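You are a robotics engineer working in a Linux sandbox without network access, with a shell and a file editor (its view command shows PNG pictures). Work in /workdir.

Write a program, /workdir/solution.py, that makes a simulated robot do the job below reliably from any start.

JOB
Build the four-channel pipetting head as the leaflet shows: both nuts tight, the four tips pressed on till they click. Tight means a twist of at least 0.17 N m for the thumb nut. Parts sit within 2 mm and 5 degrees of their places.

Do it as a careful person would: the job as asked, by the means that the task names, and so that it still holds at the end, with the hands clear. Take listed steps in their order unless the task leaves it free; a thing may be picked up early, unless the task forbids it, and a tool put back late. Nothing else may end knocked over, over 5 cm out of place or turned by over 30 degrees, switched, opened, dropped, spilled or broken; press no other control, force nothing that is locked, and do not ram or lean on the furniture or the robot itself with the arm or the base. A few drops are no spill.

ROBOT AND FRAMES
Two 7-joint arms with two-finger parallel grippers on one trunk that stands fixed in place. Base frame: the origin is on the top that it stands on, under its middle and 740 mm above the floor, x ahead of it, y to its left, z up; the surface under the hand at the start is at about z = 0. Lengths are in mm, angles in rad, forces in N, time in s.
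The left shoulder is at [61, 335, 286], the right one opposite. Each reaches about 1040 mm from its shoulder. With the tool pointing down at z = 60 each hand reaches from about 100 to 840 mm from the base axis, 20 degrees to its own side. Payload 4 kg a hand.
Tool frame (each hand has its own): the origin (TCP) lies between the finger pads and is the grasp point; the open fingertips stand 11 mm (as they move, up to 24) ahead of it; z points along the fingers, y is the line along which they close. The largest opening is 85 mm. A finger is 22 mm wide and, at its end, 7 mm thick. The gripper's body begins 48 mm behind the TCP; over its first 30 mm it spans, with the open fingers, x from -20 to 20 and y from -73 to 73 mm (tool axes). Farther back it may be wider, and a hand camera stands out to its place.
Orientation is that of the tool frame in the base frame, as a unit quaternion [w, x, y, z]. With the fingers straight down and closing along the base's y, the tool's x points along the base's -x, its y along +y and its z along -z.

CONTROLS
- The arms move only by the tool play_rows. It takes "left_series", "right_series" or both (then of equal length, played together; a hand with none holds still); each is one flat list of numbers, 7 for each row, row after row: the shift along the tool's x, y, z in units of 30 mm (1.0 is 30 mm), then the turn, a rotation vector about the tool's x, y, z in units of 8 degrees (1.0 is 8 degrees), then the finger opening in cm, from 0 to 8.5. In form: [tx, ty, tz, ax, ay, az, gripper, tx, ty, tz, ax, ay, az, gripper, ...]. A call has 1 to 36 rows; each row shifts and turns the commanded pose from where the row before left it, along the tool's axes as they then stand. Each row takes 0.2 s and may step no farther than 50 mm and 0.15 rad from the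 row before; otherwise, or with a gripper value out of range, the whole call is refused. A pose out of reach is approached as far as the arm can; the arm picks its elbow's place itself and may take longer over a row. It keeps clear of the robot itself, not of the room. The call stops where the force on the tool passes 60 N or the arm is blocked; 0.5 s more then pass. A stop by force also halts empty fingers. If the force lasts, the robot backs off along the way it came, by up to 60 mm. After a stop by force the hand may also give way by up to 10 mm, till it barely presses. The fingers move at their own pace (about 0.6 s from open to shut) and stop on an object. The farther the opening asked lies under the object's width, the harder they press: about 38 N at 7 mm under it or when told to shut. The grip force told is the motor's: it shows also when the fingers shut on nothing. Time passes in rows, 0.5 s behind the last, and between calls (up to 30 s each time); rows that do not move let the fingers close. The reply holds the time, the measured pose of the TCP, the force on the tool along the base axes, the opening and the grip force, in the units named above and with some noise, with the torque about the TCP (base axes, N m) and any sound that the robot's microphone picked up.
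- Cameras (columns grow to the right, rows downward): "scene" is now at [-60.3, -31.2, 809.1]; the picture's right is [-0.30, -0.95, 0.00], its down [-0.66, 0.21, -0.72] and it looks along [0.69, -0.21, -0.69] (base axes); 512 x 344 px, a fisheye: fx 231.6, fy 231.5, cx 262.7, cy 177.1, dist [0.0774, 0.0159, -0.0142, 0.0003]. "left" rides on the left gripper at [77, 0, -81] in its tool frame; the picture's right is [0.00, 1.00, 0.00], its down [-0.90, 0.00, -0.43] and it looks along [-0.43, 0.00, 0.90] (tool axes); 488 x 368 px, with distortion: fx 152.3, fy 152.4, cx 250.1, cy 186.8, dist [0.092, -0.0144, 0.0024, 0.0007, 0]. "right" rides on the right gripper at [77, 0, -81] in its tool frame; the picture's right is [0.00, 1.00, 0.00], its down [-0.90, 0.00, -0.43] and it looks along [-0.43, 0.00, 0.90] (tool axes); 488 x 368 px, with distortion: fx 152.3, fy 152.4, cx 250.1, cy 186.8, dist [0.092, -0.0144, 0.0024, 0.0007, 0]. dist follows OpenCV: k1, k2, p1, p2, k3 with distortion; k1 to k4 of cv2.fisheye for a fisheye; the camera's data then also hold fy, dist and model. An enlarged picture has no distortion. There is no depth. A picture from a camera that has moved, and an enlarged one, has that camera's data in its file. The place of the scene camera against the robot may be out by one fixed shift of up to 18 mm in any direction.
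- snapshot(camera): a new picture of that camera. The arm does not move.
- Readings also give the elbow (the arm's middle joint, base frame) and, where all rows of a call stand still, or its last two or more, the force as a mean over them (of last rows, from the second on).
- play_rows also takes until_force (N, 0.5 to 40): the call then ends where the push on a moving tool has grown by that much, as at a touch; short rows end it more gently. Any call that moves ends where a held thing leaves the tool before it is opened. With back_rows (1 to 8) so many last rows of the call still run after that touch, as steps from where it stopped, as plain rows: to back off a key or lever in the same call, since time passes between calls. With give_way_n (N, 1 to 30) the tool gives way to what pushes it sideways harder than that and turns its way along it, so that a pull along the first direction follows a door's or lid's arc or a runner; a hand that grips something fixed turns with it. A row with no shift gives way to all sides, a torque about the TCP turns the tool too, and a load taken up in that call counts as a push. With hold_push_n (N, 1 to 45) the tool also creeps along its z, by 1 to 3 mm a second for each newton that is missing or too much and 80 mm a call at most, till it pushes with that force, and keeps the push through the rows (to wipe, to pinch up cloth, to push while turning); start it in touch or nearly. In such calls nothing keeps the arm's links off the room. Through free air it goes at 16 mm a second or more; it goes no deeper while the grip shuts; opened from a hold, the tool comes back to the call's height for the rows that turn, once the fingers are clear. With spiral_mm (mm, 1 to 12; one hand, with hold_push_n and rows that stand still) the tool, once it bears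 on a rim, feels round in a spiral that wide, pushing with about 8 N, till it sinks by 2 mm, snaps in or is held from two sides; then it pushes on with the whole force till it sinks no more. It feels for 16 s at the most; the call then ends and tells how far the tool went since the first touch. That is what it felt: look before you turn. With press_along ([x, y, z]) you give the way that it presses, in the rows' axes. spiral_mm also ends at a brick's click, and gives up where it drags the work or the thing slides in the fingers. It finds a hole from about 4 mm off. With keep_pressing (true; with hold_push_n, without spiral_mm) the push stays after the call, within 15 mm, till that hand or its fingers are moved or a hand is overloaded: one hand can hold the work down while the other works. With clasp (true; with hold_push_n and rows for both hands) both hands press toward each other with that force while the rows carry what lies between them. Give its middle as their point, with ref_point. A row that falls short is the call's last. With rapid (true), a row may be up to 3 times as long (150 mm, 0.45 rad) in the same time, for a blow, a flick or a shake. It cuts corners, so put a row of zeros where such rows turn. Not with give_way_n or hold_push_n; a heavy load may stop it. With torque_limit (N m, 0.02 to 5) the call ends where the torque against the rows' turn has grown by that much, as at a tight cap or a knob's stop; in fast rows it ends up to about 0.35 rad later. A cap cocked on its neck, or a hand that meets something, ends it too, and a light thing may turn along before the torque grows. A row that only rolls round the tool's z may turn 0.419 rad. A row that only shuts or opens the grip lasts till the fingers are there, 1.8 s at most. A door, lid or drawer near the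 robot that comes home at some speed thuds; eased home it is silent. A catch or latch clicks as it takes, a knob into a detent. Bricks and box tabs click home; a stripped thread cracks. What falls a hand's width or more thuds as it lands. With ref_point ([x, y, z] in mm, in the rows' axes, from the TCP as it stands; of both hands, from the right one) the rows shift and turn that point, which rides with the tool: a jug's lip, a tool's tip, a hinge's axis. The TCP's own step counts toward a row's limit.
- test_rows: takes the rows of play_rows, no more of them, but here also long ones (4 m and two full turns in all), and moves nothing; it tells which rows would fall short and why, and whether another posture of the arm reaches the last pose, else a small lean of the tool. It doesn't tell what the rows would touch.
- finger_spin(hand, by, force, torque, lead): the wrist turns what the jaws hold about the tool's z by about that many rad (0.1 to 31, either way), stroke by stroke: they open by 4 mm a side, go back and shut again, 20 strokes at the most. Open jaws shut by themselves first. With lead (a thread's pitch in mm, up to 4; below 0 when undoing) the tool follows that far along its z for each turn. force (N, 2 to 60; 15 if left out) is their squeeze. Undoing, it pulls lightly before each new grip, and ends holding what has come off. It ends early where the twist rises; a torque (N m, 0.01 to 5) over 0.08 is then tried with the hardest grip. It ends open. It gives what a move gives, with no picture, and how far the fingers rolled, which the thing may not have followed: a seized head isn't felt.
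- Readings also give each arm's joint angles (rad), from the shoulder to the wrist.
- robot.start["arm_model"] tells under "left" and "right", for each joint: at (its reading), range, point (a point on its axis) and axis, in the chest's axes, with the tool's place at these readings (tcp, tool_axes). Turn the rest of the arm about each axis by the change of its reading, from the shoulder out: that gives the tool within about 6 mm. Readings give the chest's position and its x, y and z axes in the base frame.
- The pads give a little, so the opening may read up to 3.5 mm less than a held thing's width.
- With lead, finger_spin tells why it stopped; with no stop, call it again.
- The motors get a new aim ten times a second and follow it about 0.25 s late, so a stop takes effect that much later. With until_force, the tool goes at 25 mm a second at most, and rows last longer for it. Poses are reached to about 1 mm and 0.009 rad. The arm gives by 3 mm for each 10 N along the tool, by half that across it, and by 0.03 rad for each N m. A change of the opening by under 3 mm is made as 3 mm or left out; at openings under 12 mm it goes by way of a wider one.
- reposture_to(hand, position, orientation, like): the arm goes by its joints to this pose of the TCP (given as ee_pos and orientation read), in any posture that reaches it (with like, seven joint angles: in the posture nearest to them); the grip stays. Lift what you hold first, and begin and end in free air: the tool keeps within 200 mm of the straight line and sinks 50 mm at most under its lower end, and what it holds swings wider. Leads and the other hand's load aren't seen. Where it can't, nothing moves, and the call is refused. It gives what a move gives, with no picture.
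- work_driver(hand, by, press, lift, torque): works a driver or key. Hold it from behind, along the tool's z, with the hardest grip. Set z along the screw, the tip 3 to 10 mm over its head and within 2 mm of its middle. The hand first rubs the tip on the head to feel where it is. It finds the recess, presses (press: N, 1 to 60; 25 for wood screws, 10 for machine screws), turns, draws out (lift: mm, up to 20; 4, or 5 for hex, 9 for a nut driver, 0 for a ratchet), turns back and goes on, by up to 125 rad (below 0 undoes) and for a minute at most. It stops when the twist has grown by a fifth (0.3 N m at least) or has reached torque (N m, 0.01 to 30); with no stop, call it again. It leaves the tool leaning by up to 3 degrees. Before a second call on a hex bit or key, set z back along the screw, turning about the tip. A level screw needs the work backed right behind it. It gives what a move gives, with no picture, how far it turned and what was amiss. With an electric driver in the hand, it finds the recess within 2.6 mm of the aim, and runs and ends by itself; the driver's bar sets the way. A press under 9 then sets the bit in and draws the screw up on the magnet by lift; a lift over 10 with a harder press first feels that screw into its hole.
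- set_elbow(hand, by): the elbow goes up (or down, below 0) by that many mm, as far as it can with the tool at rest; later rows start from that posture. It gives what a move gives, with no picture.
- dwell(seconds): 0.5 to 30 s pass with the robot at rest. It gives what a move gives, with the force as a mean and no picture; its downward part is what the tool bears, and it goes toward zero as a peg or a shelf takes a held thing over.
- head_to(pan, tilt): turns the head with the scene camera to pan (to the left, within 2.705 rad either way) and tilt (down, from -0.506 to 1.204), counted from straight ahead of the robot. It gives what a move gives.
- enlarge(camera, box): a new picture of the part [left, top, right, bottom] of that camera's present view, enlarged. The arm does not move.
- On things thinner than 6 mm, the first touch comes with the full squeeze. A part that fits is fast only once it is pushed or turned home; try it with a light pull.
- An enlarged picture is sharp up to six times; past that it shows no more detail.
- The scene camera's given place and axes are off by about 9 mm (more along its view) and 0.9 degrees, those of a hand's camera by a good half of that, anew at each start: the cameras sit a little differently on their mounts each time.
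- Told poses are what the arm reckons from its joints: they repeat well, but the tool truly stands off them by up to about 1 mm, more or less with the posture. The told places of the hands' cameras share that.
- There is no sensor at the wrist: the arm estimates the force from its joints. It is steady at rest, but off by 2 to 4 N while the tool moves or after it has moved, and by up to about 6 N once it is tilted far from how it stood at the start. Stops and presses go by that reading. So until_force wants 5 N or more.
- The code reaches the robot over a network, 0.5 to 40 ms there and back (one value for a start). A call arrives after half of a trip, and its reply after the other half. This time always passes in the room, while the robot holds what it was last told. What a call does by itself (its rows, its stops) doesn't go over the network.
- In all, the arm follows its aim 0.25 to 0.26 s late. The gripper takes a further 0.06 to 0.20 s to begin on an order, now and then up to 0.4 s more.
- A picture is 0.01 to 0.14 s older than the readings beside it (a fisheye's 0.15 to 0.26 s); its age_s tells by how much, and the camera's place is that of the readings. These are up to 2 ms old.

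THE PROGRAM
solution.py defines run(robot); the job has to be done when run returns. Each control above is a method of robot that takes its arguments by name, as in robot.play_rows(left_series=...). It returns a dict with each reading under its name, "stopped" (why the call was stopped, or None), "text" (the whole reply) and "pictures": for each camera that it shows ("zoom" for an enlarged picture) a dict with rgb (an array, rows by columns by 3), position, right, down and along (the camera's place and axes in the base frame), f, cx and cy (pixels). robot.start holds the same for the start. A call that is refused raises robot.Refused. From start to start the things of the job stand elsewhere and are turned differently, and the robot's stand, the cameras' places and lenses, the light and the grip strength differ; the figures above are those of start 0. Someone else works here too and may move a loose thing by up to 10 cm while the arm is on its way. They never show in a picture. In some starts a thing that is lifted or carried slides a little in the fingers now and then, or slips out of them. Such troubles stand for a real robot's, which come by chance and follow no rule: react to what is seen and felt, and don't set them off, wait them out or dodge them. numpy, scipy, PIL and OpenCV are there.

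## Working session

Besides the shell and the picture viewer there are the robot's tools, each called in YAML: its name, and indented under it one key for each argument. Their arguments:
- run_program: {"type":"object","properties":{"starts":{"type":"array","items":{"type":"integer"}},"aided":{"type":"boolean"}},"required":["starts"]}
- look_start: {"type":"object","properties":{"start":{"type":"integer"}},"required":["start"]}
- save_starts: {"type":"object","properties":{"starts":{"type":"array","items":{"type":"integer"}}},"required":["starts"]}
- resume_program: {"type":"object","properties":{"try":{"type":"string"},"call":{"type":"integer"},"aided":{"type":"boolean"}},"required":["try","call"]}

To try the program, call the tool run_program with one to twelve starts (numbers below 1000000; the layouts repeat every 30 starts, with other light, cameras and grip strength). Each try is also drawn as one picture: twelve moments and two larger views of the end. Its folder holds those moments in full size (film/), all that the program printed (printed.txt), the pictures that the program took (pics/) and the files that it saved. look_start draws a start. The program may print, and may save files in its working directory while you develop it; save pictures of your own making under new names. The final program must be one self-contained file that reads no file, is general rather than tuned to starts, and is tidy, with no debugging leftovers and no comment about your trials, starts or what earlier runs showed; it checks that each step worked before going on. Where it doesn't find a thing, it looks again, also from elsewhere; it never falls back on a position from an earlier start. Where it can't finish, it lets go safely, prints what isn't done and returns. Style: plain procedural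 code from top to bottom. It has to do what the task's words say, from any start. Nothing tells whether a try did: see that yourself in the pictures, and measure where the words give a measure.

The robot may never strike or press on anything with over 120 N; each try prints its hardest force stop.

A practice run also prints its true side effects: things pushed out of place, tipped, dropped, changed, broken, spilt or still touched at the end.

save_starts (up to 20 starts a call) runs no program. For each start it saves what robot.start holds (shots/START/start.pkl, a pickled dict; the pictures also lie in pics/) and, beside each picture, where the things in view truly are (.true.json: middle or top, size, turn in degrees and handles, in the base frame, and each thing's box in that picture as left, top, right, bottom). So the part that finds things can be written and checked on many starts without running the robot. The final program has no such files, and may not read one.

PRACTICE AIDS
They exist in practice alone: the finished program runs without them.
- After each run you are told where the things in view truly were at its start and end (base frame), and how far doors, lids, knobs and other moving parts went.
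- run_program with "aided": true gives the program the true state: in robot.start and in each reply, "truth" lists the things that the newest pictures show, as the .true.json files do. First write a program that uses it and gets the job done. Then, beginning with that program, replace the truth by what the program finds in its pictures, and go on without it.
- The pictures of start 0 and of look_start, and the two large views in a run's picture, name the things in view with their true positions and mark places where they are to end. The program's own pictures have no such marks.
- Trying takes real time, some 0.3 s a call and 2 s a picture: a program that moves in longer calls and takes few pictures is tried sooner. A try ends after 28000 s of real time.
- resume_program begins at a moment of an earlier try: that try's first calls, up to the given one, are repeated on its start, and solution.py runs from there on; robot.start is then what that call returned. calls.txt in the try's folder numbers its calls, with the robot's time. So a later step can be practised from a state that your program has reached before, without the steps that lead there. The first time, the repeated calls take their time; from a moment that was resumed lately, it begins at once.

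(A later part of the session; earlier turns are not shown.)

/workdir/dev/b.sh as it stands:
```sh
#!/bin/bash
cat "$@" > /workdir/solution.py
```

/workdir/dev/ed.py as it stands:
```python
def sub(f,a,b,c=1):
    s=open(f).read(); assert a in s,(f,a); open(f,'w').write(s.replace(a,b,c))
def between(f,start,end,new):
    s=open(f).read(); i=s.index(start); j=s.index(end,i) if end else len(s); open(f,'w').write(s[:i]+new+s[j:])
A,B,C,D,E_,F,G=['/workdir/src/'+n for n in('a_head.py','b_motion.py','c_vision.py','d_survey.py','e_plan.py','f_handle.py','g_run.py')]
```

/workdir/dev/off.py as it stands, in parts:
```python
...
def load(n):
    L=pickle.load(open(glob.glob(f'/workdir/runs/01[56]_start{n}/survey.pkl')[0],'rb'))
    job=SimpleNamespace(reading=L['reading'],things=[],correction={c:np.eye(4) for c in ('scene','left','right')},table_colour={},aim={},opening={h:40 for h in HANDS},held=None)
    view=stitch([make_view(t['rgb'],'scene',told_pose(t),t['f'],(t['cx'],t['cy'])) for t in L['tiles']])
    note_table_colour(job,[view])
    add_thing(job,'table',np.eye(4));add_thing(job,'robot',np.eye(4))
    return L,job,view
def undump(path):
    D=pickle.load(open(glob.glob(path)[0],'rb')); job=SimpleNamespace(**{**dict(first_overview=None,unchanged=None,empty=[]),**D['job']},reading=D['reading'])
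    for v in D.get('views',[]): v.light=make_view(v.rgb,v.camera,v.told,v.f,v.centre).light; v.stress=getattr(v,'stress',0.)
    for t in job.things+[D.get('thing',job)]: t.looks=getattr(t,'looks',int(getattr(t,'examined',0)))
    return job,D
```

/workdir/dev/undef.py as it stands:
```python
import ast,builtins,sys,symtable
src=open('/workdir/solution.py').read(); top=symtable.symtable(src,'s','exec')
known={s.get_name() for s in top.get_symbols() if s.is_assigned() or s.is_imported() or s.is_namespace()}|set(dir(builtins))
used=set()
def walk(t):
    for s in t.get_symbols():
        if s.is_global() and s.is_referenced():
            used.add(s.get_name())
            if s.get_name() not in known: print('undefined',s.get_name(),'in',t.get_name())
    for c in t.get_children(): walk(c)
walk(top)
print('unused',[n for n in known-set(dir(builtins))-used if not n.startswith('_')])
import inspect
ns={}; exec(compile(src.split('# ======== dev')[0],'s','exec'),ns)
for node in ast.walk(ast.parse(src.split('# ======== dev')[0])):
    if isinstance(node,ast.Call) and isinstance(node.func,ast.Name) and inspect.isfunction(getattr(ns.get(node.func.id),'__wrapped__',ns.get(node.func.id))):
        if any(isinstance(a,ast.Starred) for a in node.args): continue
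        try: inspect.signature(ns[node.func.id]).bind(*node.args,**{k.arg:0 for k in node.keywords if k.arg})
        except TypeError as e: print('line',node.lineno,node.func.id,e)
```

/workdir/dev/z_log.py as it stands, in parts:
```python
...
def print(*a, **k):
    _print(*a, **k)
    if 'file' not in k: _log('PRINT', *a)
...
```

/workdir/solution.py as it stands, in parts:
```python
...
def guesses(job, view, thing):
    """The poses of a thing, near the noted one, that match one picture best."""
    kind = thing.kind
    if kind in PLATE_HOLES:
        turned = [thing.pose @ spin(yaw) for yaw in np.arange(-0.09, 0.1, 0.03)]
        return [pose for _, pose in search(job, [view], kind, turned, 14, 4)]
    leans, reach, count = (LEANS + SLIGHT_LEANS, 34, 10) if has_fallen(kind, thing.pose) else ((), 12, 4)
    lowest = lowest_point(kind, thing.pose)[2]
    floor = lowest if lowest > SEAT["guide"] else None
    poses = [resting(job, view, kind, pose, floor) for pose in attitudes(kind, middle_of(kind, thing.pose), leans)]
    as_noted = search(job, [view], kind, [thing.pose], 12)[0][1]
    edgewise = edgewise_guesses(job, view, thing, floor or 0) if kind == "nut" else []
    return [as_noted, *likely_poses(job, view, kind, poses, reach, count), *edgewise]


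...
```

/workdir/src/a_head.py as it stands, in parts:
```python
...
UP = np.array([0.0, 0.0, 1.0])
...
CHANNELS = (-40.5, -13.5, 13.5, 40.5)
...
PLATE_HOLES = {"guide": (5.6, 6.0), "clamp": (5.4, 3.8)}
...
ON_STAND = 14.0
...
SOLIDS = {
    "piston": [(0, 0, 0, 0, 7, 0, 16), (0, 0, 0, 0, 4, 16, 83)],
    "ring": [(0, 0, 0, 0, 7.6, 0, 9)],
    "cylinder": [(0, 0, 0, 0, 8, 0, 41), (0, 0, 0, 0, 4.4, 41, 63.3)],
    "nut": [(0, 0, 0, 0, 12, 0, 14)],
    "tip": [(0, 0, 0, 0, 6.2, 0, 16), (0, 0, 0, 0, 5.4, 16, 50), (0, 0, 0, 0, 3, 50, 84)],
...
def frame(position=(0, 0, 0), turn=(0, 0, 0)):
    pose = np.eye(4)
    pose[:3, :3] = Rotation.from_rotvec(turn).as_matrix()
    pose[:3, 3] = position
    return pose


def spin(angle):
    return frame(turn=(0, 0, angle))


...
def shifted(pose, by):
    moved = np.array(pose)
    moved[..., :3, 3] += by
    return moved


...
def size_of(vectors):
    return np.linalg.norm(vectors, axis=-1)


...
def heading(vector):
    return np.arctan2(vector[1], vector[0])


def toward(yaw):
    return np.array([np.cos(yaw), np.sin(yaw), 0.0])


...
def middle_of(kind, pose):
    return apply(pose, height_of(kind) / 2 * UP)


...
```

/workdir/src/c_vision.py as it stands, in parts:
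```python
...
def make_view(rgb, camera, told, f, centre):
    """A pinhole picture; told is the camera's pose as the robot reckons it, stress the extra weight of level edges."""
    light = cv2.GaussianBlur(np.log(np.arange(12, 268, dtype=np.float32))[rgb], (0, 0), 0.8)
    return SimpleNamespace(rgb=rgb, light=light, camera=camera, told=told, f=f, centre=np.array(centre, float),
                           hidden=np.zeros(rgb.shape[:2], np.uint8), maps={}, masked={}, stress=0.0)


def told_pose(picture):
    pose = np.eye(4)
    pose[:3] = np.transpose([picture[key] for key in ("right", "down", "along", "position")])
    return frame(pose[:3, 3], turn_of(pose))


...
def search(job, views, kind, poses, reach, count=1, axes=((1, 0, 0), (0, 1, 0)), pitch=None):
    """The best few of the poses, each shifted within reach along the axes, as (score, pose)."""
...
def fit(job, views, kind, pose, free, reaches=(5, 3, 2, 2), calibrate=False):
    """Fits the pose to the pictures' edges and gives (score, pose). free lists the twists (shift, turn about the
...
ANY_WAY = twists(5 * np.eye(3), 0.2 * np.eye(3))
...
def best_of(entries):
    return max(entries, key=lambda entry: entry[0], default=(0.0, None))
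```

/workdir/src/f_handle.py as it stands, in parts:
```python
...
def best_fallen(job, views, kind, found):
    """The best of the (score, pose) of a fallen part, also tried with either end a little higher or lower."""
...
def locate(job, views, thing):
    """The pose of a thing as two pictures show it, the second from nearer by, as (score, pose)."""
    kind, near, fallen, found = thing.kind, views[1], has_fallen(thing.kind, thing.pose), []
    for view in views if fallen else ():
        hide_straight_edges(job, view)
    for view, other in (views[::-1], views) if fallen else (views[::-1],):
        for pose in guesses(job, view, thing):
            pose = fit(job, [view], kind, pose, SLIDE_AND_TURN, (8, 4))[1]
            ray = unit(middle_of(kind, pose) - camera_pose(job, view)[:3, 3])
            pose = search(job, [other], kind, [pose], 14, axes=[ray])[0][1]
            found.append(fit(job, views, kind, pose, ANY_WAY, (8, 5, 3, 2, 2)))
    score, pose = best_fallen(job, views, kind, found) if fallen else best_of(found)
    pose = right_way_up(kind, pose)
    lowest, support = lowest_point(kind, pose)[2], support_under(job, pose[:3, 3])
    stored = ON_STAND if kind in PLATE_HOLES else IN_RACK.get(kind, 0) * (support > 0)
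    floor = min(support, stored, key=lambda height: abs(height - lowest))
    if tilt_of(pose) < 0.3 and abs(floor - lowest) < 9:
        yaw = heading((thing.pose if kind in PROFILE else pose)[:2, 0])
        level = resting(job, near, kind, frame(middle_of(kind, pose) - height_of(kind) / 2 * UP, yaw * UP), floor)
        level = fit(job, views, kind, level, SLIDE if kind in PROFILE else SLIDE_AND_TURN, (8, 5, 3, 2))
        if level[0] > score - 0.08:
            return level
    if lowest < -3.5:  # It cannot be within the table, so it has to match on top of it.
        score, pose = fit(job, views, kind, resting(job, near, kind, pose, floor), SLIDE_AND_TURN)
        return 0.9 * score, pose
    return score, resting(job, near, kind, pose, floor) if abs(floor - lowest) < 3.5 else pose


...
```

View /tmp/m1.jpg

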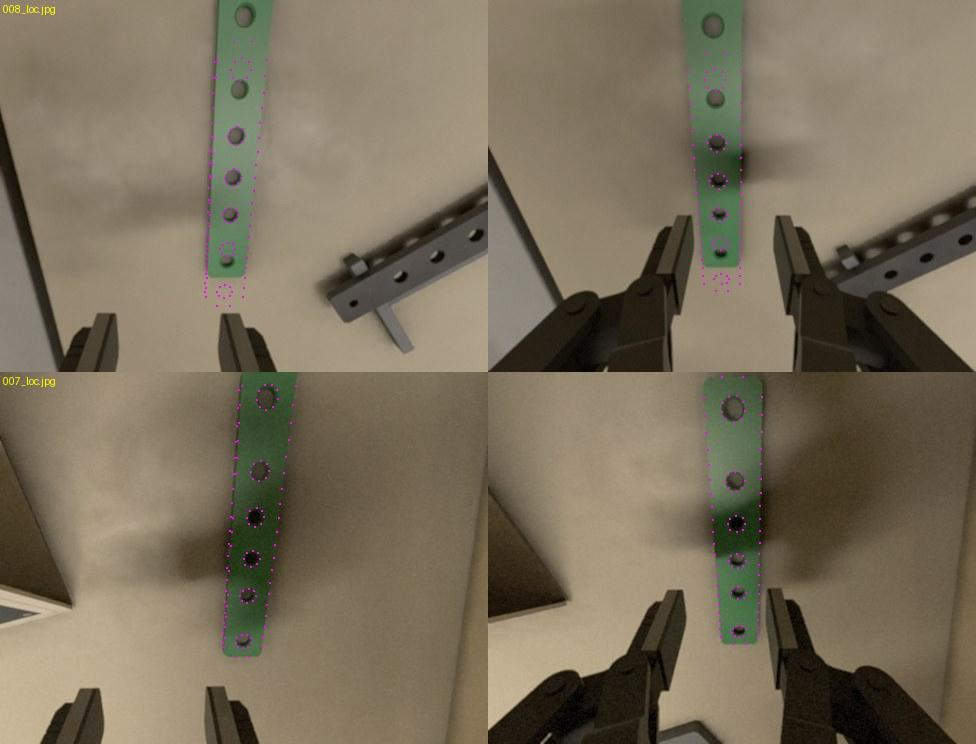

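```bash
cd /workdir && python3 - <<'EOF'
exec(open('dev/ed.py').read())
sub(F,'''    score, pose = best_fallen(job, views, kind, found) if fallen else best_of(found)
''','''    if kind in PLATE_HOLES:  # Its holes also match where it is taken to lie one channel along.
        found += [fit(job, views, kind, best_of(found)[1] @ frame((along, 0, 0)), ANY_WAY, (8, 5, 3, 2, 2))
                  for along in (CHANNELS[0] - CHANNELS[1], CHANNELS[1] - CHANNELS[0])]
    score, pose = best_fallen(job, views, kind, found) if fallen else best_of(found)
''')
EOF
cat > dev/e34.py <<'EOF'
exec(open('dev/off.py').read())
import json,re
job,D=undump('runs/039_start204/dbg/002_calib.pkl')
job.correction['left']=frame((0.1,-5.91,1.46),np.array([8.94,3.97,-1.1])/1000)
fs=sorted(f for f in glob.glob('runs/039_start204/pics/*_zoom.png') if 170<int(os.path.basename(f)[:3])<185); print(fs)
views=[]
for f in fs[:2]:
    p=json.load(open(f[:-4]+'.json')); views.append(make_view(cv2.imread(f)[...,::-1].copy(),'left',told_pose(p),p['f'],(p['cx'],p['cy'])))
yaw=heading(views[1].told[:2,1]*1.0)
for d in (0,):
    thing=SimpleNamespace(kind='guide',pose=frame((564.35,293.93,14),(0,0,np.radians(-4.3))),seen_by='scene',solids=SOLIDS['guide'],looks=0)
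    t=time.time(); s,p=locate(job,views,thing); print('204',s,p[:3,3],heading(p[:2,0]),'true 579 302',time.time()-t)
rng=np.random.default_rng(1); bad=n=0
files=[]
for log in sorted(glob.glob('runs/03[1-4]*/log.txt')):
    for l in open(log):
        m=re.search(r'locate (guide|clamp) .* (\d+_loc)\.jpg',l)
        if m: files.append(log[:-7]+'dbg/'+m[2]+'.pkl')
for f in files[::2]:
    if not os.path.exists(f): continue
    job,D=undump(f); thing=D['thing']; s0,p0=locate(job,D['views'],thing)
    tr=[t for t in D['truth'] if t['name'].startswith(thing.kind)]
    e0=size_of(middle_of(thing.kind,p0)-tr[0]['centre']) if tr else -1
    thing.pose=shifted(p0,[*(rng.uniform(12,20)*toward(rng.uniform(0,6.3))[:2]),14*(rng.random()<.5)])
    s,p=locate(job,D['views'],thing); e=size_of((p-p0)[:3,3]); n+=1; bad+=e>1.5
    print(f[5:],thing.kind,'%.2f err %.1f | off: %.2f err %.1f'%(s0,e0,s,e))
print(bad,n)
EOF
timeout 400 python3 dev/e34.py
```

```text
['runs/039_start204/pics/173_zoom.png', 'runs/039_start204/pics/176_zoom.png']
204 0.8534571315640445 [581.03 302.28   0.  ] -0.05048375097801318 true 579 302 0.2876303195953369
031_start20/dbg/016_loc.pkl guide 0.85 err -1.0 | off: 0.85 err 0.0
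031_start21/dbg/016_loc.pkl guide 0.72 err -1.0 | off: 0.72 err 0.0
031_start22/dbg/023_loc.pkl guide 0.80 err -1.0 | off: 0.80 err 0.0
031_start23/dbg/017_loc.pkl guide 0.82 err -1.0 | off: 0.82 err 0.0
031_start24/dbg/016_loc.pkl guide 0.74 err -1.0 | off: 0.74 err 0.0
032_start102/dbg/016_loc.pkl guide 0.85 err -1.0 | off: 0.85 err 0.0
032_start103/dbg/023_loc.pkl guide 0.78 err -1.0 | off: 0.78 err 0.0
032_start104/dbg/016_loc.pkl guide 0.71 err -1.0 | off: 0.71 err 0.0
032_start105/dbg/021_loc.pkl guide 0.84 err -1.0 | off: 0.84 err 0.0
032_start106/dbg/023_loc.pkl guide 0.76 err -1.0 | off: 0.76 err 0.0
032_start107/dbg/029_loc.pkl guide 0.78 err -1.0 | off: 0.78 err 0.0
032_start91/dbg/016_loc.pkl guide 0.82 err -1.0 | off: 0.82 err 0.0
032_start92/dbg/017_loc.pkl guide 0.85 err -1.0 | off: 0.85 err 0.0
033_start120/dbg/016_loc.pkl guide 0.82 err -1.0 | off: 0.82 err 0.0
033_start124/dbg/017_loc.pkl guide 0.73 err -1.0 | off: 0.73 err 0.0
033_start126/dbg/042_loc.pkl guide 0.72 err -1.0 | off: 0.72 err 0.0
033_start127/dbg/016_loc.pkl guide 0.78 err -1.0 | off: 0.78 err 0.0
033_start129/dbg/016_loc.pkl guide 0.84 err -1.0 | off: 0.84 err 0.0
033_start131/dbg/016_loc.pkl guide 0.73 err -1.0 | off: 0.73 err 0.0
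033_start138/dbg/016_loc.pkl guide 0.84 err -1.0 | off: 0.84 err 0.0
033_start138/dbg/023_loc.pkl guide 0.69 err -1.0 | off: 0.69 err 0.0
033_start139/dbg/016_loc.pkl guide 0.79 err -1.0 | off: 0.79 err 0.0
034_start153/dbg/020_loc.pkl guide 0.86 err 0.6 | off: 0.87 err 0.0
034_start153/dbg/030_loc.pkl guide 0.81 err 0.6 | off: 0.81 err 0.0
034_start155/dbg/016_loc.pkl guide 0.84 err 0.4 | off: 0.59 err 28.0
034_start158/dbg/031_loc.pkl guide 0.78 err 0.1 | off: 0.78 err 0.0
034_start160/dbg/016_loc.pkl guide 0.70 err 1.3 | off: 0.70 err 0.0
034_start160/dbg/050_loc.pkl clamp 0.64 err 0.7 | off: 0.64 err 0.0
034_start170/dbg/018_loc.pkl guide 0.75 err 0.3 | off: 0.74 err 0.0
034_start170/dbg/021_loc.pkl guide 0.72 err 0.9 | off: 0.72 err 0.0
034_start173/dbg/022_loc.pkl guide 0.75 err 0.8 | off: 0.75 err 0.0
034_start174/dbg/016_loc.pkl guide 0.82 err 0.2 | off: 0.81 err 0.0
034_start174/dbg/098_loc.pkl clamp 0.80 err 0.4 | off: 0.80 err 0.0
1 33
```

```bash
cd /workdir && cat > dev/e35.py <<'EOF'
exec(open('dev/off.py').read())
import re
old_guesses=guesses
def wide(job, view, thing):
    turned = [thing.pose @ spin(yaw) for yaw in np.arange(-0.09, 0.1, 0.03)]
    return [pose for reach in (14, 35) for _, pose in search(job, [view], thing.kind, turned, reach, 3)]
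def both(job, view, thing):
    turned = [thing.pose @ spin(yaw) for yaw in np.arange(-0.09, 0.1, 0.03)]
    lower = [shifted(pose, -min(ON_STAND, pose[2, 3]) * UP) for pose in turned]
    return [pose for poses, reach in ((turned, 14), (turned + lower, 30)) for _, pose in search(job, [view], thing.kind, poses, reach, 3)]
files=[]
for log in sorted(glob.glob('runs/03[1-4]*/log.txt')):
    for l in open(log):
        m=re.search(r'locate (guide|clamp) .* (\d+_loc)\.jpg',l)
        if m: files.append(log[:-7]+'dbg/'+m[2]+'.pkl')
part=int(sys.argv[1]); rng=np.random.default_rng(part); bad={k:[] for k in 'owb'}; T={k:0 for k in 'owb'}; n=0
for f in files[part::2]:
    if not os.path.exists(f): continue
    job,D=undump(f); thing=D['thing']; guesses=old_guesses; s0,p0=locate(job,D['views'],thing)
    for rep in range(2):
        thing.pose=shifted(p0,[*(rng.uniform(12,20)*toward(rng.uniform(0,6.3))[:2]),14*rep]); n+=1
        for k,g in zip('owb',(old_guesses,wide,both)):
            guesses=g; t=time.time(); s,p=locate(job,D['views'],thing); e=size_of((p-p0)[:3,3]); T[k]+=time.time()-t
            if e>1.5: bad[k].append((thing.kind,rep,round(s,2),round(e,1)))
print(n,bad,T)
EOF
export OMP_NUM_THREADS=1 OPENBLAS_NUM_THREADS=1; (timeout 300 python3 dev/e35.py 0 & timeout 300 python3 dev/e35.py 1; wait)
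```

```text
64 {'o': [('clamp', 1, 0.39, np.float64(17.2)), ('clamp', 1, 0.36, np.float64(10.1)), ('clamp', 1, 0.49, np.float64(27.2)), ('clamp', 0, 0.44, np.float64(27.0)), ('clamp', 1, 0.28, np.float64(17.1)), ('clamp', 0, 0.29, np.float64(9.8)), ('clamp', 1, 0.2, np.float64(37.5)), ('guide', 0, 0.4, np.float64(8.2))], 'w': [('guide', 1, 0.48, np.float64(27.2))], 'b': []} {'o': 14.407366514205933, 'w': 21.465829610824585, 'b': 25.048481464385986}
66 {'o': [('guide', 1, 0.4, np.float64(18.0)), ('guide', 0, 0.56, np.float64(26.9)), ('guide', 1, 0.09, np.float64(39.5)), ('guide', 0, 0.33, np.float64(9.2)), ('guide', 1, 0.06, np.float64(55.1)), ('guide', 1, 0.38, np.float64(37.1)), ('guide', 1, 0.53, np.float64(27.1)), ('guide', 1, 0.07, np.float64(30.8)), ('guide', 0, 0.57, np.float64(27.0)), ('guide', 1, 0.39, np.float64(10.9)), ('guide', 1, 0.05, np.float64(31.1)), ('clamp', 1, 0.41, np.float64(10.0))], 'w': [('guide', 1, 0.64, np.float64(26.4))], 'b': []} {'o': 15.667720079421997, 'w': 23.204400300979614, 'b': 27.067192554473877}
```

```bash
cd /workdir && python3 - <<'EOF'
exec(open('dev/ed.py').read())
sub(F,'''        return [pose for _, pose in search(job, [view], kind, turned, 14, 4)]
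''','''        lower = [shifted(pose, -min(ON_STAND, pose[2, 3]) * UP) for pose in turned]
        near, far = search(job, [view], kind, turned, 14, 3), search(job, [view], kind, turned + lower, 30, 3)
        return [pose for _, pose in near + far]
''')
EOF
timeout 200 python3 dev/e34.py | awk 'NR==2 || NR>25'
dev/b.sh src/*.py && python3 dev/undef.py && awk 'length>120' solution.py && python3 -c "
import ast;ast.parse(open('solution.py').read())" && grep -n "open(\|pickle\|_log\|truth\|import " solution.py; md5sum solution.py; cp solution.py old/solution_040.py; rm -rf old/src_040; cp -r src old/src_040; wc -l solution.py
du -sh runs; df -h . | tail -1
```

```text
204 0.8534571105709805 [581.03 302.28   0.  ] -0.05048268211653681 true 579 302 0.4256565570831299
034_start153/dbg/030_loc.pkl guide 0.81 err 0.6 | off: 0.81 err 0.0
034_start155/dbg/016_loc.pkl guide 0.84 err 0.4 | off: 0.84 err 0.0
034_start158/dbg/031_loc.pkl guide 0.78 err 0.1 | off: 0.78 err 0.0
034_start160/dbg/016_loc.pkl guide 0.70 err 1.3 | off: 0.70 err 0.0
034_start160/dbg/050_loc.pkl clamp 0.64 err 0.7 | off: 0.64 err 0.0
034_start170/dbg/018_loc.pkl guide 0.75 err 0.3 | off: 0.75 err 0.0
034_start170/dbg/021_loc.pkl guide 0.72 err 0.9 | off: 0.72 err 0.0
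034_start173/dbg/022_loc.pkl guide 0.75 err 0.8 | off: 0.75 err 0.0
034_start174/dbg/016_loc.pkl guide 0.82 err 0.2 | off: 0.81 err 0.0
034_start174/dbg/098_loc.pkl clamp 0.80 err 0.4 | off: 0.80 err 0.0
0 33
unused ['run']
7:from contextlib import suppress
8:from functools import lru_cache, reduce
9:from itertools import product
10:from types import SimpleNamespace
12:import cv2
13:import numpy as np
14:from scipy.spatial.transform import Rotation
d92eea365a5f55514def0ee677b11fbc  solution.py
1951 solution.py
12G	runs
/dev/vda        252G   13G   69G  16% /
```

run_program:
  starts: [234,241,246,252,256,257,259,265]

```text
start 234: the program ran to its end; ended at 1201 s after 602 calls; force stops 0; side effects: none; picture: runs/040_start234/film.png
truly, at the start (base frame, mm): piston middle [292.0, 191.0, 46.0], turned 85.0 degrees; seal ring middle [420.0, -7.0, 5.0], turned -169.0 degrees; cylinder middle [268.0, -219.0, 32.0], turned 85.0 degrees; piston middle [288.0, 149.0, 46.0], turned 85.0 degrees; seal ring middle [212.0, -4.0, 5.0], turned 163.0 degrees; cylinder middle [492.0, -309.0, 32.0], turned 38.0 degrees; piston middle [285.0, 107.0, 46.0], turned 85.0 degrees; seal ring middle [449.0, -185.0, 5.0], turned -71.0 degrees; cylinder middle [161.0, -254.0, 32.0], turned -101.0 degrees; piston middle [282.0, 65.0, 46.0], turned 85.0 degrees; seal ring middle [194.0, -85.0, 5.0], turned -93.0 degrees; cylinder middle [234.0, -291.0, 32.0], turned -61.0 degrees; guide plate middle [461.0, 112.0, 18.0], turned -55.0 degrees; clamp plate middle [510.0, 146.0, 18.0], turned -55.0 degrees; pipette tip middle [447.0, -314.0, 54.0], turned 56.0 degrees; pipette tip middle [424.0, -349.0, 54.0], turned 56.0 degrees
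truly, at the end (base frame, mm): piston middle [330.0, -158.0, 62.0], turned 90.0 degrees; seal ring middle [330.0, -104.0, 75.0], turned 180.0 degrees; cylinder middle [330.0, -104.0, 111.0], turned 141.0 degrees; piston middle [330.0, -104.0, 62.0], turned 91.0 degrees; seal ring middle [330.0, -186.0, 75.0], turned 164.0 degrees; cylinder middle [330.0, -186.0, 111.0], turned 94.0 degrees; piston middle [330.0, -131.0, 62.0], turned 102.0 degrees; seal ring middle [330.0, -131.0, 75.0], turned 20.0 degrees; cylinder middle [330.0, -158.0, 111.0], turned 180.0 degrees; piston middle [330.0, -185.0, 62.0], turned 90.0 degrees; seal ring middle [330.0, -158.0, 75.0], turned -150.0 degrees; cylinder middle [330.0, -131.0, 111.0], turned -60.0 degrees; guide plate middle [330.0, -145.0, 66.0], turned -90.0 degrees; clamp plate middle [330.0, -145.0, 124.0], turned -90.0 degrees; pipette tip middle [330.0, -186.0, 170.0], turned 56.0 degrees; pipette tip middle [331.0, -158.0, 170.0], turned 79.0 degrees
The pipetting head is built.

start 241: the program ran to its end; ended at 1316 s after 649 calls; force stops 0; side effects: none; picture: runs/040_start241/film.png
truly, at the start (base frame, mm): piston middle [274.0, 328.0, 46.0], turned 66.0 degrees; seal ring middle [634.0, 213.0, 5.0], turned 39.0 degrees; cylinder middle [449.0, 67.0, 32.0], turned 113.0 degrees; piston middle [257.0, 290.0, 46.0], turned 66.0 degrees; seal ring middle [383.0, 108.0, 8.0], turned 59.0 degrees; cylinder middle [333.0, 180.0, 32.0], turned -85.0 degrees; piston middle [240.0, 251.0, 46.0], turned 66.0 degrees; seal ring middle [530.0, 268.0, 5.0], turned 129.0 degrees; cylinder middle [392.0, -243.0, 32.0], turned -113.0 degrees; piston middle [224.0, 213.0, 46.0], turned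 66.0 degrees; seal ring middle [417.0, 15.0, 5.0], turned 130.0 degrees; cylinder middle [487.0, -136.0, 32.0], turned -96.0 degrees; guide plate middle [394.0, 301.0, 18.0], turned -115.0 degrees; clamp plate middle [449.0, 275.0, 18.0], turned -115.0 degrees; pipette tip middle [327.0, -119.0, 54.0], turned 85.0 degrees; pipette tip middle [323.0, -161.0, 54.0], turned 85.0 degrees
truly, at the end (base frame, mm): piston middle [330.0, 95.0, 62.0], turned 66.0 degrees; seal ring middle [330.0, 95.0, 75.0], turned -166.0 degrees; cylinder middle [330.0, 95.0, 111.0], turned 150.0 degrees; piston middle [330.0, 69.0, 62.0], turned 90.0 degrees; seal ring middle [330.0, 15.0, 75.0], turned 61.0 degrees; cylinder middle [330.0, 68.0, 111.0], turned -122.0 degrees; piston middle [330.0, 41.0, 62.0], turned 66.0 degrees; seal ring middle [330.0, 41.0, 75.0], turned 128.0 degrees; cylinder middle [330.0, 14.0, 111.0], turned -135.0 degrees; piston middle [330.0, 15.0, 62.0], turned 68.0 degrees; seal ring middle [330.0, 69.0, 75.0], turned 163.0 degrees; cylinder middle [330.0, 41.0, 111.0], turned -101.0 degrees; guide plate middle [330.0, 55.0, 66.0], turned 90.0 degrees; clamp plate middle [330.0, 55.0, 124.0], turned 90.0 degrees; pipette tip middle [330.0, 14.0, 170.0], turned 91.0 degrees; pipette tip middle [331.0, 95.0, 170.0], turned 82.0 degrees
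The pipetting head is built.

start 246: the program ran to its end; ended at 1793 s after 822 calls; force stops 0; side effects: none; picture: runs/040_start246/film.png
truly, at the start (base frame, mm): piston middle [240.0, 170.0, 46.0], turned 91.0 degrees; cylinder middle [341.0, -311.0, 32.0], turned -121.0 degrees; piston middle [241.0, 128.0, 46.0], turned 91.0 degrees; seal ring middle [256.0, 281.0, 5.0], turned -117.0 degrees; piston middle [242.0, 86.0, 46.0], turned 91.0 degrees; seal ring middle [139.0, -229.0, 5.0], turned -101.0 degrees; piston middle [243.0, 44.0, 46.0], turned 91.0 degrees; cylinder middle [200.0, -526.0, 32.0], turned 34.0 degrees; guide plate middle [334.0, 83.0, 18.0], turned -99.0 degrees; clamp plate middle [393.0, 73.0, 18.0], turned -99.0 degrees; pipette tip middle [248.0, -315.0, 54.0], turned 106.0 degrees; pipette tip middle [260.0, -355.0, 54.0], turned 106.0 degrees; pipette tip middle [272.0, -395.0, 54.0], turned 106.0 degrees; pipette tip middle [283.0, -436.0, 54.0], turned 106.0 degrees; thumb nut middle [301.0, -109.0, 7.0], turned 132.0 degrees; thumb nut middle [325.0, -185.0, 7.0], turned -160.0 degrees
truly, at the end (base frame, mm): piston middle [230.0, -104.0, 62.0], turned 101.0 degrees; seal ring middle [230.0, -185.0, 75.0], turned -14.0 degrees; cylinder middle [230.0, -132.0, 111.0], turned -43.0 degrees; piston middle [230.0, -158.0, 62.0], turned 90.0 degrees; seal ring middle [230.0, -105.0, 75.0], turned -49.0 degrees; cylinder middle [230.0, -159.0, 111.0], turned 89.0 degrees; piston middle [230.0, -186.0, 62.0], turned 90.0 degrees; seal ring middle [230.0, -158.0, 75.0], turned -134.0 degrees; cylinder middle [230.0, -104.0, 111.0], turned -174.0 degrees; piston middle [230.0, -131.0, 62.0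], turned 67.0 degrees; seal ring middle [230.0, -131.0, 75.0], turned -59.0 degrees; cylinder middle [230.0, -185.0, 111.0], turned 145.0 degrees; guide plate middle [230.0, -145.0, 66.0], turned -90.0 degrees; clamp plate middle [230.0, -145.0, 124.0], turned -90.0 degrees; pipette tip middle [230.0, -159.0, 170.0], turned 90.0 degrees; pipette tip middle [230.0, -185.0, 170.0], turned 41.0 degrees
Trying again: the seal ring is not where it was.
The pipetting head is built.

start 252: the program ran to its end; ended at 1385 s after 688 calls; force stops 0; side effects: none; picture: runs/040_start252/film.png
truly, at the start (base frame, mm): piston middle [354.0, 210.0, 46.0], turned 79.0 degrees; seal ring middle [472.0, -17.0, 5.0], turned -115.0 degrees; cylinder middle [418.0, -113.0, 8.0], turned 91.0 degrees; piston middle [346.0, 169.0, 46.0], turned 79.0 degrees; seal ring middle [160.0, -40.0, 5.0], turned 151.0 degrees; cylinder middle [249.0, -6.0, 8.0], turned 92.0 degrees; piston middle [338.0, 128.0, 46.0], turned 79.0 degrees; seal ring middle [132.0, 55.0, 5.0], turned 45.0 degrees; cylinder middle [497.0, -152.0, 32.0], turned 23.0 degrees; piston middle [331.0, 86.0, 46.0], turned 79.0 degrees; seal ring middle [212.0, -86.0, 5.0], turned -103.0 degrees; cylinder middle [211.0, -409.0, 32.0], turned -132.0 degrees; guide plate middle [454.0, 184.0, 18.0], turned -98.0 degrees; clamp plate middle [514.0, 176.0, 18.0], turned -98.0 degrees; pipette tip middle [227.0, -212.0, 54.0], turned 112.0 degrees; pipette tip middle [242.0, -252.0, 54.0], turned 112.0 degrees
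truly, at the end (base frame, mm): piston middle [330.0, -135.0, 62.0], turned 79.0 degrees; seal ring middle [330.0, -54.0, 75.0], turned -115.0 degrees; cylinder middle [331.0, -135.0, 111.0], turned 93.0 degrees; piston middle [330.0, -81.0, 62.0], turned 90.0 degrees; seal ring middle [330.0, -81.0, 75.0], turned 139.0 degrees; cylinder middle [330.0, -108.0, 111.0], turned -35.0 degrees; piston middle [330.0, -54.0, 62.0], turned 90.0 degrees; seal ring middle [330.0, -135.0, 75.0], turned 146.0 degrees; cylinder middle [330.0, -55.0, 111.0], turned 23.0 degrees; piston middle [330.0, -108.0, 62.0], turned 79.0 degrees; seal ring middle [330.0, -108.0, 75.0], turned -102.0 degrees; cylinder middle [330.0, -81.0, 111.0], turned -147.0 degrees; guide plate middle [330.0, -95.0, 66.0], turned -90.0 degrees; clamp plate middle [330.0, -95.0, 124.0], turned -90.0 degrees; pipette tip middle [331.0, -136.0, 170.0], turned 79.0 degrees; pipette tip middle [330.0, -108.0, 170.0], turned 91.0 degrees
The pipetting head is built.

start 256: the program ran to its end; ended at 1607 s after 820 calls; force stops 0; side effects: none; picture: runs/040_start256/film.png
truly, at the start (base frame, mm): piston middle [295.0, 258.0, 46.0], turned 90.0 degrees; seal ring middle [334.0, 270.0, 8.0], turned -84.0 degrees; cylinder middle [204.0, -434.0, 32.0], turned -175.0 degrees; piston middle [295.0, 216.0, 46.0], turned 90.0 degrees; cylinder middle [137.0, -277.0, 32.0], turned -26.0 degrees; piston middle [295.0, 174.0, 46.0], turned 90.0 degrees; cylinder middle [352.0, -19.0, 32.0], turned 141.0 degrees; piston middle [295.0, 132.0, 46.0], turned 90.0 degrees; seal ring middle [348.0, -132.0, 5.0], turned 2.0 degrees; cylinder middle [141.0, -222.0, 32.0], turned 169.0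 degrees; guide plate middle [384.0, 240.0, 18.0], turned -92.0 degrees; clamp plate middle [444.0, 238.0, 18.0], turned -92.0 degrees; pipette tip middle [322.0, -228.0, 54.0], turned 73.0 degrees; pipette tip middle [310.0, -268.0, 54.0], turned 73.0 degrees; pipette tip middle [298.0, -308.0, 54.0], turned 73.0 degrees; pipette tip middle [286.0, -348.0, 54.0], turned 73.0 degrees
truly, at the end (base frame, mm): piston middle [280.0, -58.0, 62.0], turned 90.0 degrees; seal ring middle [280.0, -85.0, 75.0], turned -117.0 degrees; cylinder middle [280.0, -86.0, 111.0], turned 171.0 degrees; piston middle [280.0, -31.0, 62.0], turned 102.0 degrees; seal ring middle [280.0, -4.0, 75.0], turned 25.0 degrees; cylinder middle [281.0, -32.0, 111.0], turned -160.0 degrees; piston middle [280.0, -4.0, 62.0], turned 91.0 degrees; seal ring middle [280.0, -31.0, 75.0], turned 9.0 degrees; cylinder middle [280.0, -4.0, 111.0], turned -151.0 degrees; piston middle [280.0, -85.0, 62.0], turned -56.0 degrees; seal ring middle [280.0, -58.0, 75.0], turned -111.0 degrees; cylinder middle [280.0, -59.0, 111.0], turned 135.0 degrees; guide plate middle [280.0, -45.0, 66.0], turned -90.0 degrees; clamp plate middle [280.0, -45.0, 124.0], turned -90.0 degrees; pipette tip middle [280.0, -60.0, 170.0], turned 68.0 degrees; pipette tip middle [280.0, -86.0, 170.0], turned 68.0 degrees
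Trying again: the right hand did not get to [280. -85. 237.] (stopped in row 19 (right hand): the held thing left the tool; the commanded pose is now the measured one).
Trying again: the right hand did not get to [189. -81.  52.] (stopped in row 4 (right hand): the held thing left the tool; the commanded pose is now the measured one).
Trying again: the fingers did not get round the piston.
The pipetting head is built.

start 257: the program ran to its end; ended at 1389 s after 693 calls; force stops 0; side effects: none; picture: runs/040_start257/film.png
truly, at the start (base frame, mm): piston middle [115.0, 98.0, 46.0], turned 140.0 degrees; seal ring middle [130.0, 32.0, 17.0], turned 35.0 degrees; cylinder middle [216.0, -141.0, 32.0], turned 84.0 degrees; piston middle [147.0, 71.0, 46.0], turned 140.0 degrees; seal ring middle [336.0, -55.0, 5.0], turned -100.0 degrees; cylinder middle [634.0, -352.0, 32.0], turned 153.0 degrees; piston middle [179.0, 44.0, 46.0], turned 140.0 degrees; seal ring middle [159.0, -106.0, 5.0], turned 30.0 degrees; cylinder middle [600.0, -231.0, 32.0], turned 121.0 degrees; piston middle [212.0, 17.0, 46.0], turned 140.0 degrees; seal ring middle [307.0, 6.0, 5.0], turned 97.0 degrees; cylinder middle [294.0, -405.0, 8.0], turned 146.0 degrees; guide plate middle [269.0, 138.0, 18.0], turned -55.0 degrees; clamp plate middle [318.0, 173.0, 18.0], turned -55.0 degrees; pipette tip middle [330.0, -292.0, 54.0], turned 146.0 degrees; pipette tip middle [365.0, -315.0, 54.0], turned 146.0 degrees
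truly, at the end (base frame, mm): piston middle [346.0, -161.0, 62.0], turned 102.0 degrees; seal ring middle [326.0, -142.0, 75.0], turned 13.0 degrees; cylinder middle [327.0, -142.0, 111.0], turned 152.0 degrees; piston middle [307.0, -123.0, 62.0], turned 124.0 degrees; seal ring middle [307.0, -123.0, 75.0], turned -179.0 degrees; cylinder middle [346.0, -161.0, 111.0], turned 108.0 degrees; piston middle [326.0, -142.0, 62.0], turned 113.0 degrees; seal ring middle [345.0, -161.0, 75.0], turned 8.0 degrees; cylinder middle [307.0, -123.0, 111.0], turned 77.0 degrees; piston middle [365.0, -181.0, 62.0], turned 124.0 degrees; seal ring middle [365.0, -181.0, 75.0], turned 98.0 degrees; cylinder middle [365.0, -181.0, 111.0], turned -63.0 degrees; guide plate middle [336.0, -152.0, 66.0], turned -45.0 degrees; clamp plate middle [336.0, -152.0, 124.0], turned -45.0 degrees; pipette tip middle [308.0, -123.0, 170.0], turned 126.0 degrees; pipette tip middle [364.0, -181.0, 170.0], turned 143.0 degrees
The pipetting head is built.

start 259: the program ran to its end; ended at 1296 s after 619 calls; force stops 0; side effects: none; picture: runs/040_start259/film.png
truly, at the start (base frame, mm): piston middle [260.0, 327.0, 46.0], turned 99.0 degrees; seal ring middle [377.0, 33.0, 5.0], turned -144.0 degrees; cylinder middle [181.0, -264.0, 32.0], turned -103.0 degrees; piston middle [267.0, 286.0, 46.0], turned 99.0 degrees; seal ring middle [329.0, 267.0, 5.0], turned 83.0 degrees; cylinder middle [309.0, 29.0, 40.0], turned -43.0 degrees; piston middle [273.0, 244.0, 46.0], turned 99.0 degrees; seal ring middle [221.0, 65.0, 5.0], turned -37.0 degrees; cylinder middle [403.0, -10.0, 32.0], turned -9.0 degrees; piston middle [280.0, 203.0, 46.0], turned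 99.0 degrees; seal ring middle [525.0, 208.0, 5.0], turned 80.0 degrees; cylinder middle [423.0, -210.0, 32.0], turned 146.0 degrees; guide plate middle [380.0, 245.0, 18.0], turned -90.0 degrees; clamp plate middle [440.0, 245.0, 18.0], turned -90.0 degrees; pipette tip middle [321.0, -223.0, 54.0], turned 77.0 degrees; pipette tip middle [312.0, -264.0, 54.0], turned 77.0 degrees
truly, at the end (base frame, mm): piston middle [280.0, -8.0, 62.0], turned 101.0 degrees; seal ring middle [280.0, 19.0, 75.0], turned -166.0 degrees; cylinder middle [280.0, -9.0, 111.0], turned 167.0 degrees; piston middle [280.0, 46.0, 62.0], turned 100.0 degrees; seal ring middle [280.0, -8.0, 75.0], turned 162.0 degrees; cylinder middle [280.0, -36.0, 111.0], turned -133.0 degrees; piston middle [280.0, 19.0, 62.0], turned 101.0 degrees; seal ring middle [280.0, -35.0, 75.0], turned -116.0 degrees; cylinder middle [280.0, 46.0, 111.0], turned -11.0 degrees; piston middle [280.0, -35.0, 62.0], turned 101.0 degrees; seal ring middle [280.0, 46.0, 75.0], turned -44.0 degrees; cylinder middle [280.0, 19.0, 111.0], turned 146.0 degrees; guide plate middle [280.0, 5.0, 66.0], turned -90.0 degrees; clamp plate middle [280.0, 5.0, 124.0], turned -90.0 degrees; pipette tip middle [280.0, -9.0, 170.0], turned 11.0 degrees; pipette tip middle [280.0, 46.0, 170.0], turned 79.0 degrees
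The pipetting head is built.

start 265: the program ran to its end; ended at 369 s after 157 calls; force stops 0; side effects: none; picture: runs/040_start265/film.png
truly, at the start (base frame, mm): piston middle [245.0, 258.0, 46.0], turned 90.0 degrees; seal ring middle [55.0, -56.0, 5.0], turned 74.0 degrees; cylinder middle [201.0, -421.0, 32.0], turned 41.0 degrees; piston middle [245.0, 216.0, 46.0], turned 90.0 degrees; seal ring middle [366.0, 55.0, 5.0], turned 177.0 degrees; cylinder middle [308.0, 13.0, 32.0], turned -52.0 degrees; piston middle [245.0, 174.0, 46.0], turned 90.0 degrees; seal ring middle [104.0, -43.0, 5.0], turned 179.0 degrees; cylinder middle [74.0, -141.0, 32.0], turned 62.0 degrees; piston middle [245.0, 132.0, 46.0], turned 90.0 degrees; seal ring middle [132.0, -78.0, 5.0], turned 171.0 degrees; cylinder middle [153.0, -204.0, 8.0], turned 60.0 degrees; guide plate middle [384.0, 173.0, 18.0], turned -64.0 degrees; clamp plate middle [438.0, 199.0, 18.0], turned -64.0 degrees; pipette tip middle [266.0, -207.0, 54.0], turned 92.0 degrees; pipette tip middle [268.0, -249.0, 54.0], turned 92.0 degrees
truly, at the end (base frame, mm): piston middle [245.0, 258.0, 46.0], turned 90.0 degrees; cylinder middle [201.0, -421.0, 32.0], turned 41.0 degrees; piston middle [245.0, 216.0, 46.0], turned 90.0 degrees; seal ring middle [366.0, 55.0, 5.0], turned 177.0 degrees; cylinder middle [308.0, 13.0, 32.0], turned -52.0 degrees; piston middle [245.0, 174.0, 46.0], turned 90.0 degrees; piston middle [245.0, 132.0, 46.0], turned 90.0 degrees; cylinder middle [153.0, -204.0, 8.0], turned 60.0 degrees; guide plate middle [384.0, 173.0, 18.0], turned -64.0 degrees; clamp plate middle [438.0, 199.0, 18.0], turned -64.0 degrees; pipette tip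 middle [266.0, -207.0, 54.0], turned 92.0 degrees; pipette tip middle [268.0, -249.0, 54.0], turned 92.0 degrees; thumb nut middle [79.0, 254.0, 7.0], turned -85.0 degrees; thumb nut middle [118.0, -226.0, 7.0], turned 136.0 degrees
Stopped: it found no way there; nothing moved. Not done: piston, piston, piston, piston, guide plate, seal ring, seal ring, seal ring, seal ring, cylinder, cylinder, cylinder, cylinder, clamp plate, thumb nut, thumb nut, tip, tip, tip, tip
```

```bash
cd /workdir; sed -n 72,157p runs/040_start265/calls.txt | cut -c1-120 | paste - - - -; ls runs/040_start265/pics/*.png | tail -16 | tr '\n' ' '; python3 - <<'EOF'
import json,glob
for f in sorted(glob.glob('/workdir/runs/040_start265/pics/*_zoom.json'))[-16:]:
    p=json.load(open(f)); print(f[-13:],p['position'],p['along'])
EOF
```

```text
72 120.6 s play_rows	73 120.6 s enlarge	74 120.7 s test_rows	75 123.4 s play_rows
76 123.4 s enlarge	77 124.0 s test_rows	78 127.0 s play_rows	79 129.2 s reposture_to
80 129.2 s enlarge	81 129.2 s enlarge	82 129.2 s enlarge	83 129.3 s enlarge
84 129.3 s enlarge	85 129.3 s enlarge	86 129.3 s enlarge	87 129.4 s enlarge
88 129.4 s enlarge	89 129.4 s enlarge	90 129.4 s enlarge	91 129.5 s enlarge
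92 129.5 s enlarge	93 129.5 s enlarge	94 129.5 s enlarge	95 159.5 s test_rows
96 167.2 s play_rows	97 168.2 s play_rows	98 168.2 s enlarge	99 170.5 s test_rows
100 175.1 s play_rows	101 175.1 s enlarge	102 180.6 s set_elbow	103 180.7 s test_rows
104 188.3 s play_rows	105 189.5 s play_rows	106 189.5 s enlarge	107 192.0 s test_rows
108 197.2 s play_rows	109 200.2 s set_elbow	110 200.2 s test_rows	111 203.8 s play_rows
112 203.8 s enlarge	113 205.8 s test_rows	114 208.5 s play_rows	115 208.5 s enlarge
116 210.8 s test_rows	117 215.5 s play_rows	118 215.5 s enlarge	119 220.9 s test_rows
120 224.8 s play_rows	121 224.8 s enlarge	122 228.2 s test_rows	123 235.5 s play_rows
124 235.5 s enlarge	125 239.3 s set_elbow	126 239.4 s test_rows	127 247.1 s play_rows
128 250.0 s play_rows	129 250.0 s enlarge	130 255.0 s set_elbow	131 255.1 s test_rows
132 262.9 s play_rows	133 262.9 s enlarge	134 267.4 s test_rows	135 272.9 s play_rows
136 272.9 s enlarge	137 279.3 s set_elbow	138 279.5 s test_rows	139 287.2 s play_rows
140 290.9 s play_rows	141 290.9 s enlarge	142 295.5 s test_rows	143 299.1 s play_rows
144 299.1 s enlarge	145 301.7 s test_rows	146 305.6 s play_rows	147 305.6 s enlarge
148 309.8 s test_rows	149 317.5 s play_rows	150 320.6 s play_rows	151 320.7 s enlarge
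152 352.8 s play_rows	153 359.5 s play_rows	154 362.4 s play_rows	155 366.5 s reposture_to
156 368.7 s reposture_to			
runs/040_start265/pics/110_zoom.png runs/040_start265/pics/116_zoom.png runs/040_start265/pics/119_zoom.png runs/040_start265/pics/125_zoom.png runs/040_start265/pics/133_zoom.png runs/040_start265/pics/136_zoom.png runs/040_start265/pics/140_zoom.png runs/040_start265/pics/143_zoom.png runs/040_start265/pics/147_zoom.png runs/040_start265/pics/153_zoom.png runs/040_start265/pics/158_zoom.png runs/040_start265/pics/161_zoom.png runs/040_start265/pics/167_zoom.png runs/040_start265/pics/171_zoom.png runs/040_start265/pics/174_zoom.png runs/040_start265/pics/179_zoom.png 110_zoom.json [-82.9, 0.1, 778.4] [0.4533, 0.0007, -0.8914]
116_zoom.json [229.3, -45.1, 299.6] [0.326, -0.2842, -0.9016]
119_zoom.json [-172.2, -166.9, 244.2] [0.7371, 0.4204, -0.529]
125_zoom.json [140.2, -43.3, 299.6] [-0.3556, -0.2378, -0.904]
133_zoom.json [521.0, -263.0, 300.6] [-0.4217, -0.061, -0.9047]
136_zoom.json [520.6, -43.3, 301.3] [-0.3651, -0.222, -0.9041]
140_zoom.json [329.5, -43.7, 300.7] [0.2603, -0.3451, -0.9018]
143_zoom.json [199.4, 334.7, 288.2] [-0.056, -0.2114, -0.9758]
147_zoom.json [228.2, -264.1, 287.4] [-0.4149, 0.3964, -0.819]
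153_zoom.json [-111.6, -202.4, 286.4] [0.5801, -0.0324, -0.814]
158_zoom.json [329.3, 177.9, 299.8] [-0.203, -0.3789, -0.9029]
161_zoom.json [-51.1, 175.2, 299.0] [0.4334, 0.0193, -0.901]
167_zoom.json [141.8, 177.6, 299.0] [-0.4371, -0.011, -0.8993]
171_zoom.json [434.6, 176.8, 287.0] [-0.1413, 0.1041, -0.9845]
174_zoom.json [330.7, -263.9, 300.5] [-0.1719, 0.3907, -0.9043]
179_zoom.json [-50.2, 310.5, 289.0] [0.0919, -0.1384, -0.9862]
```

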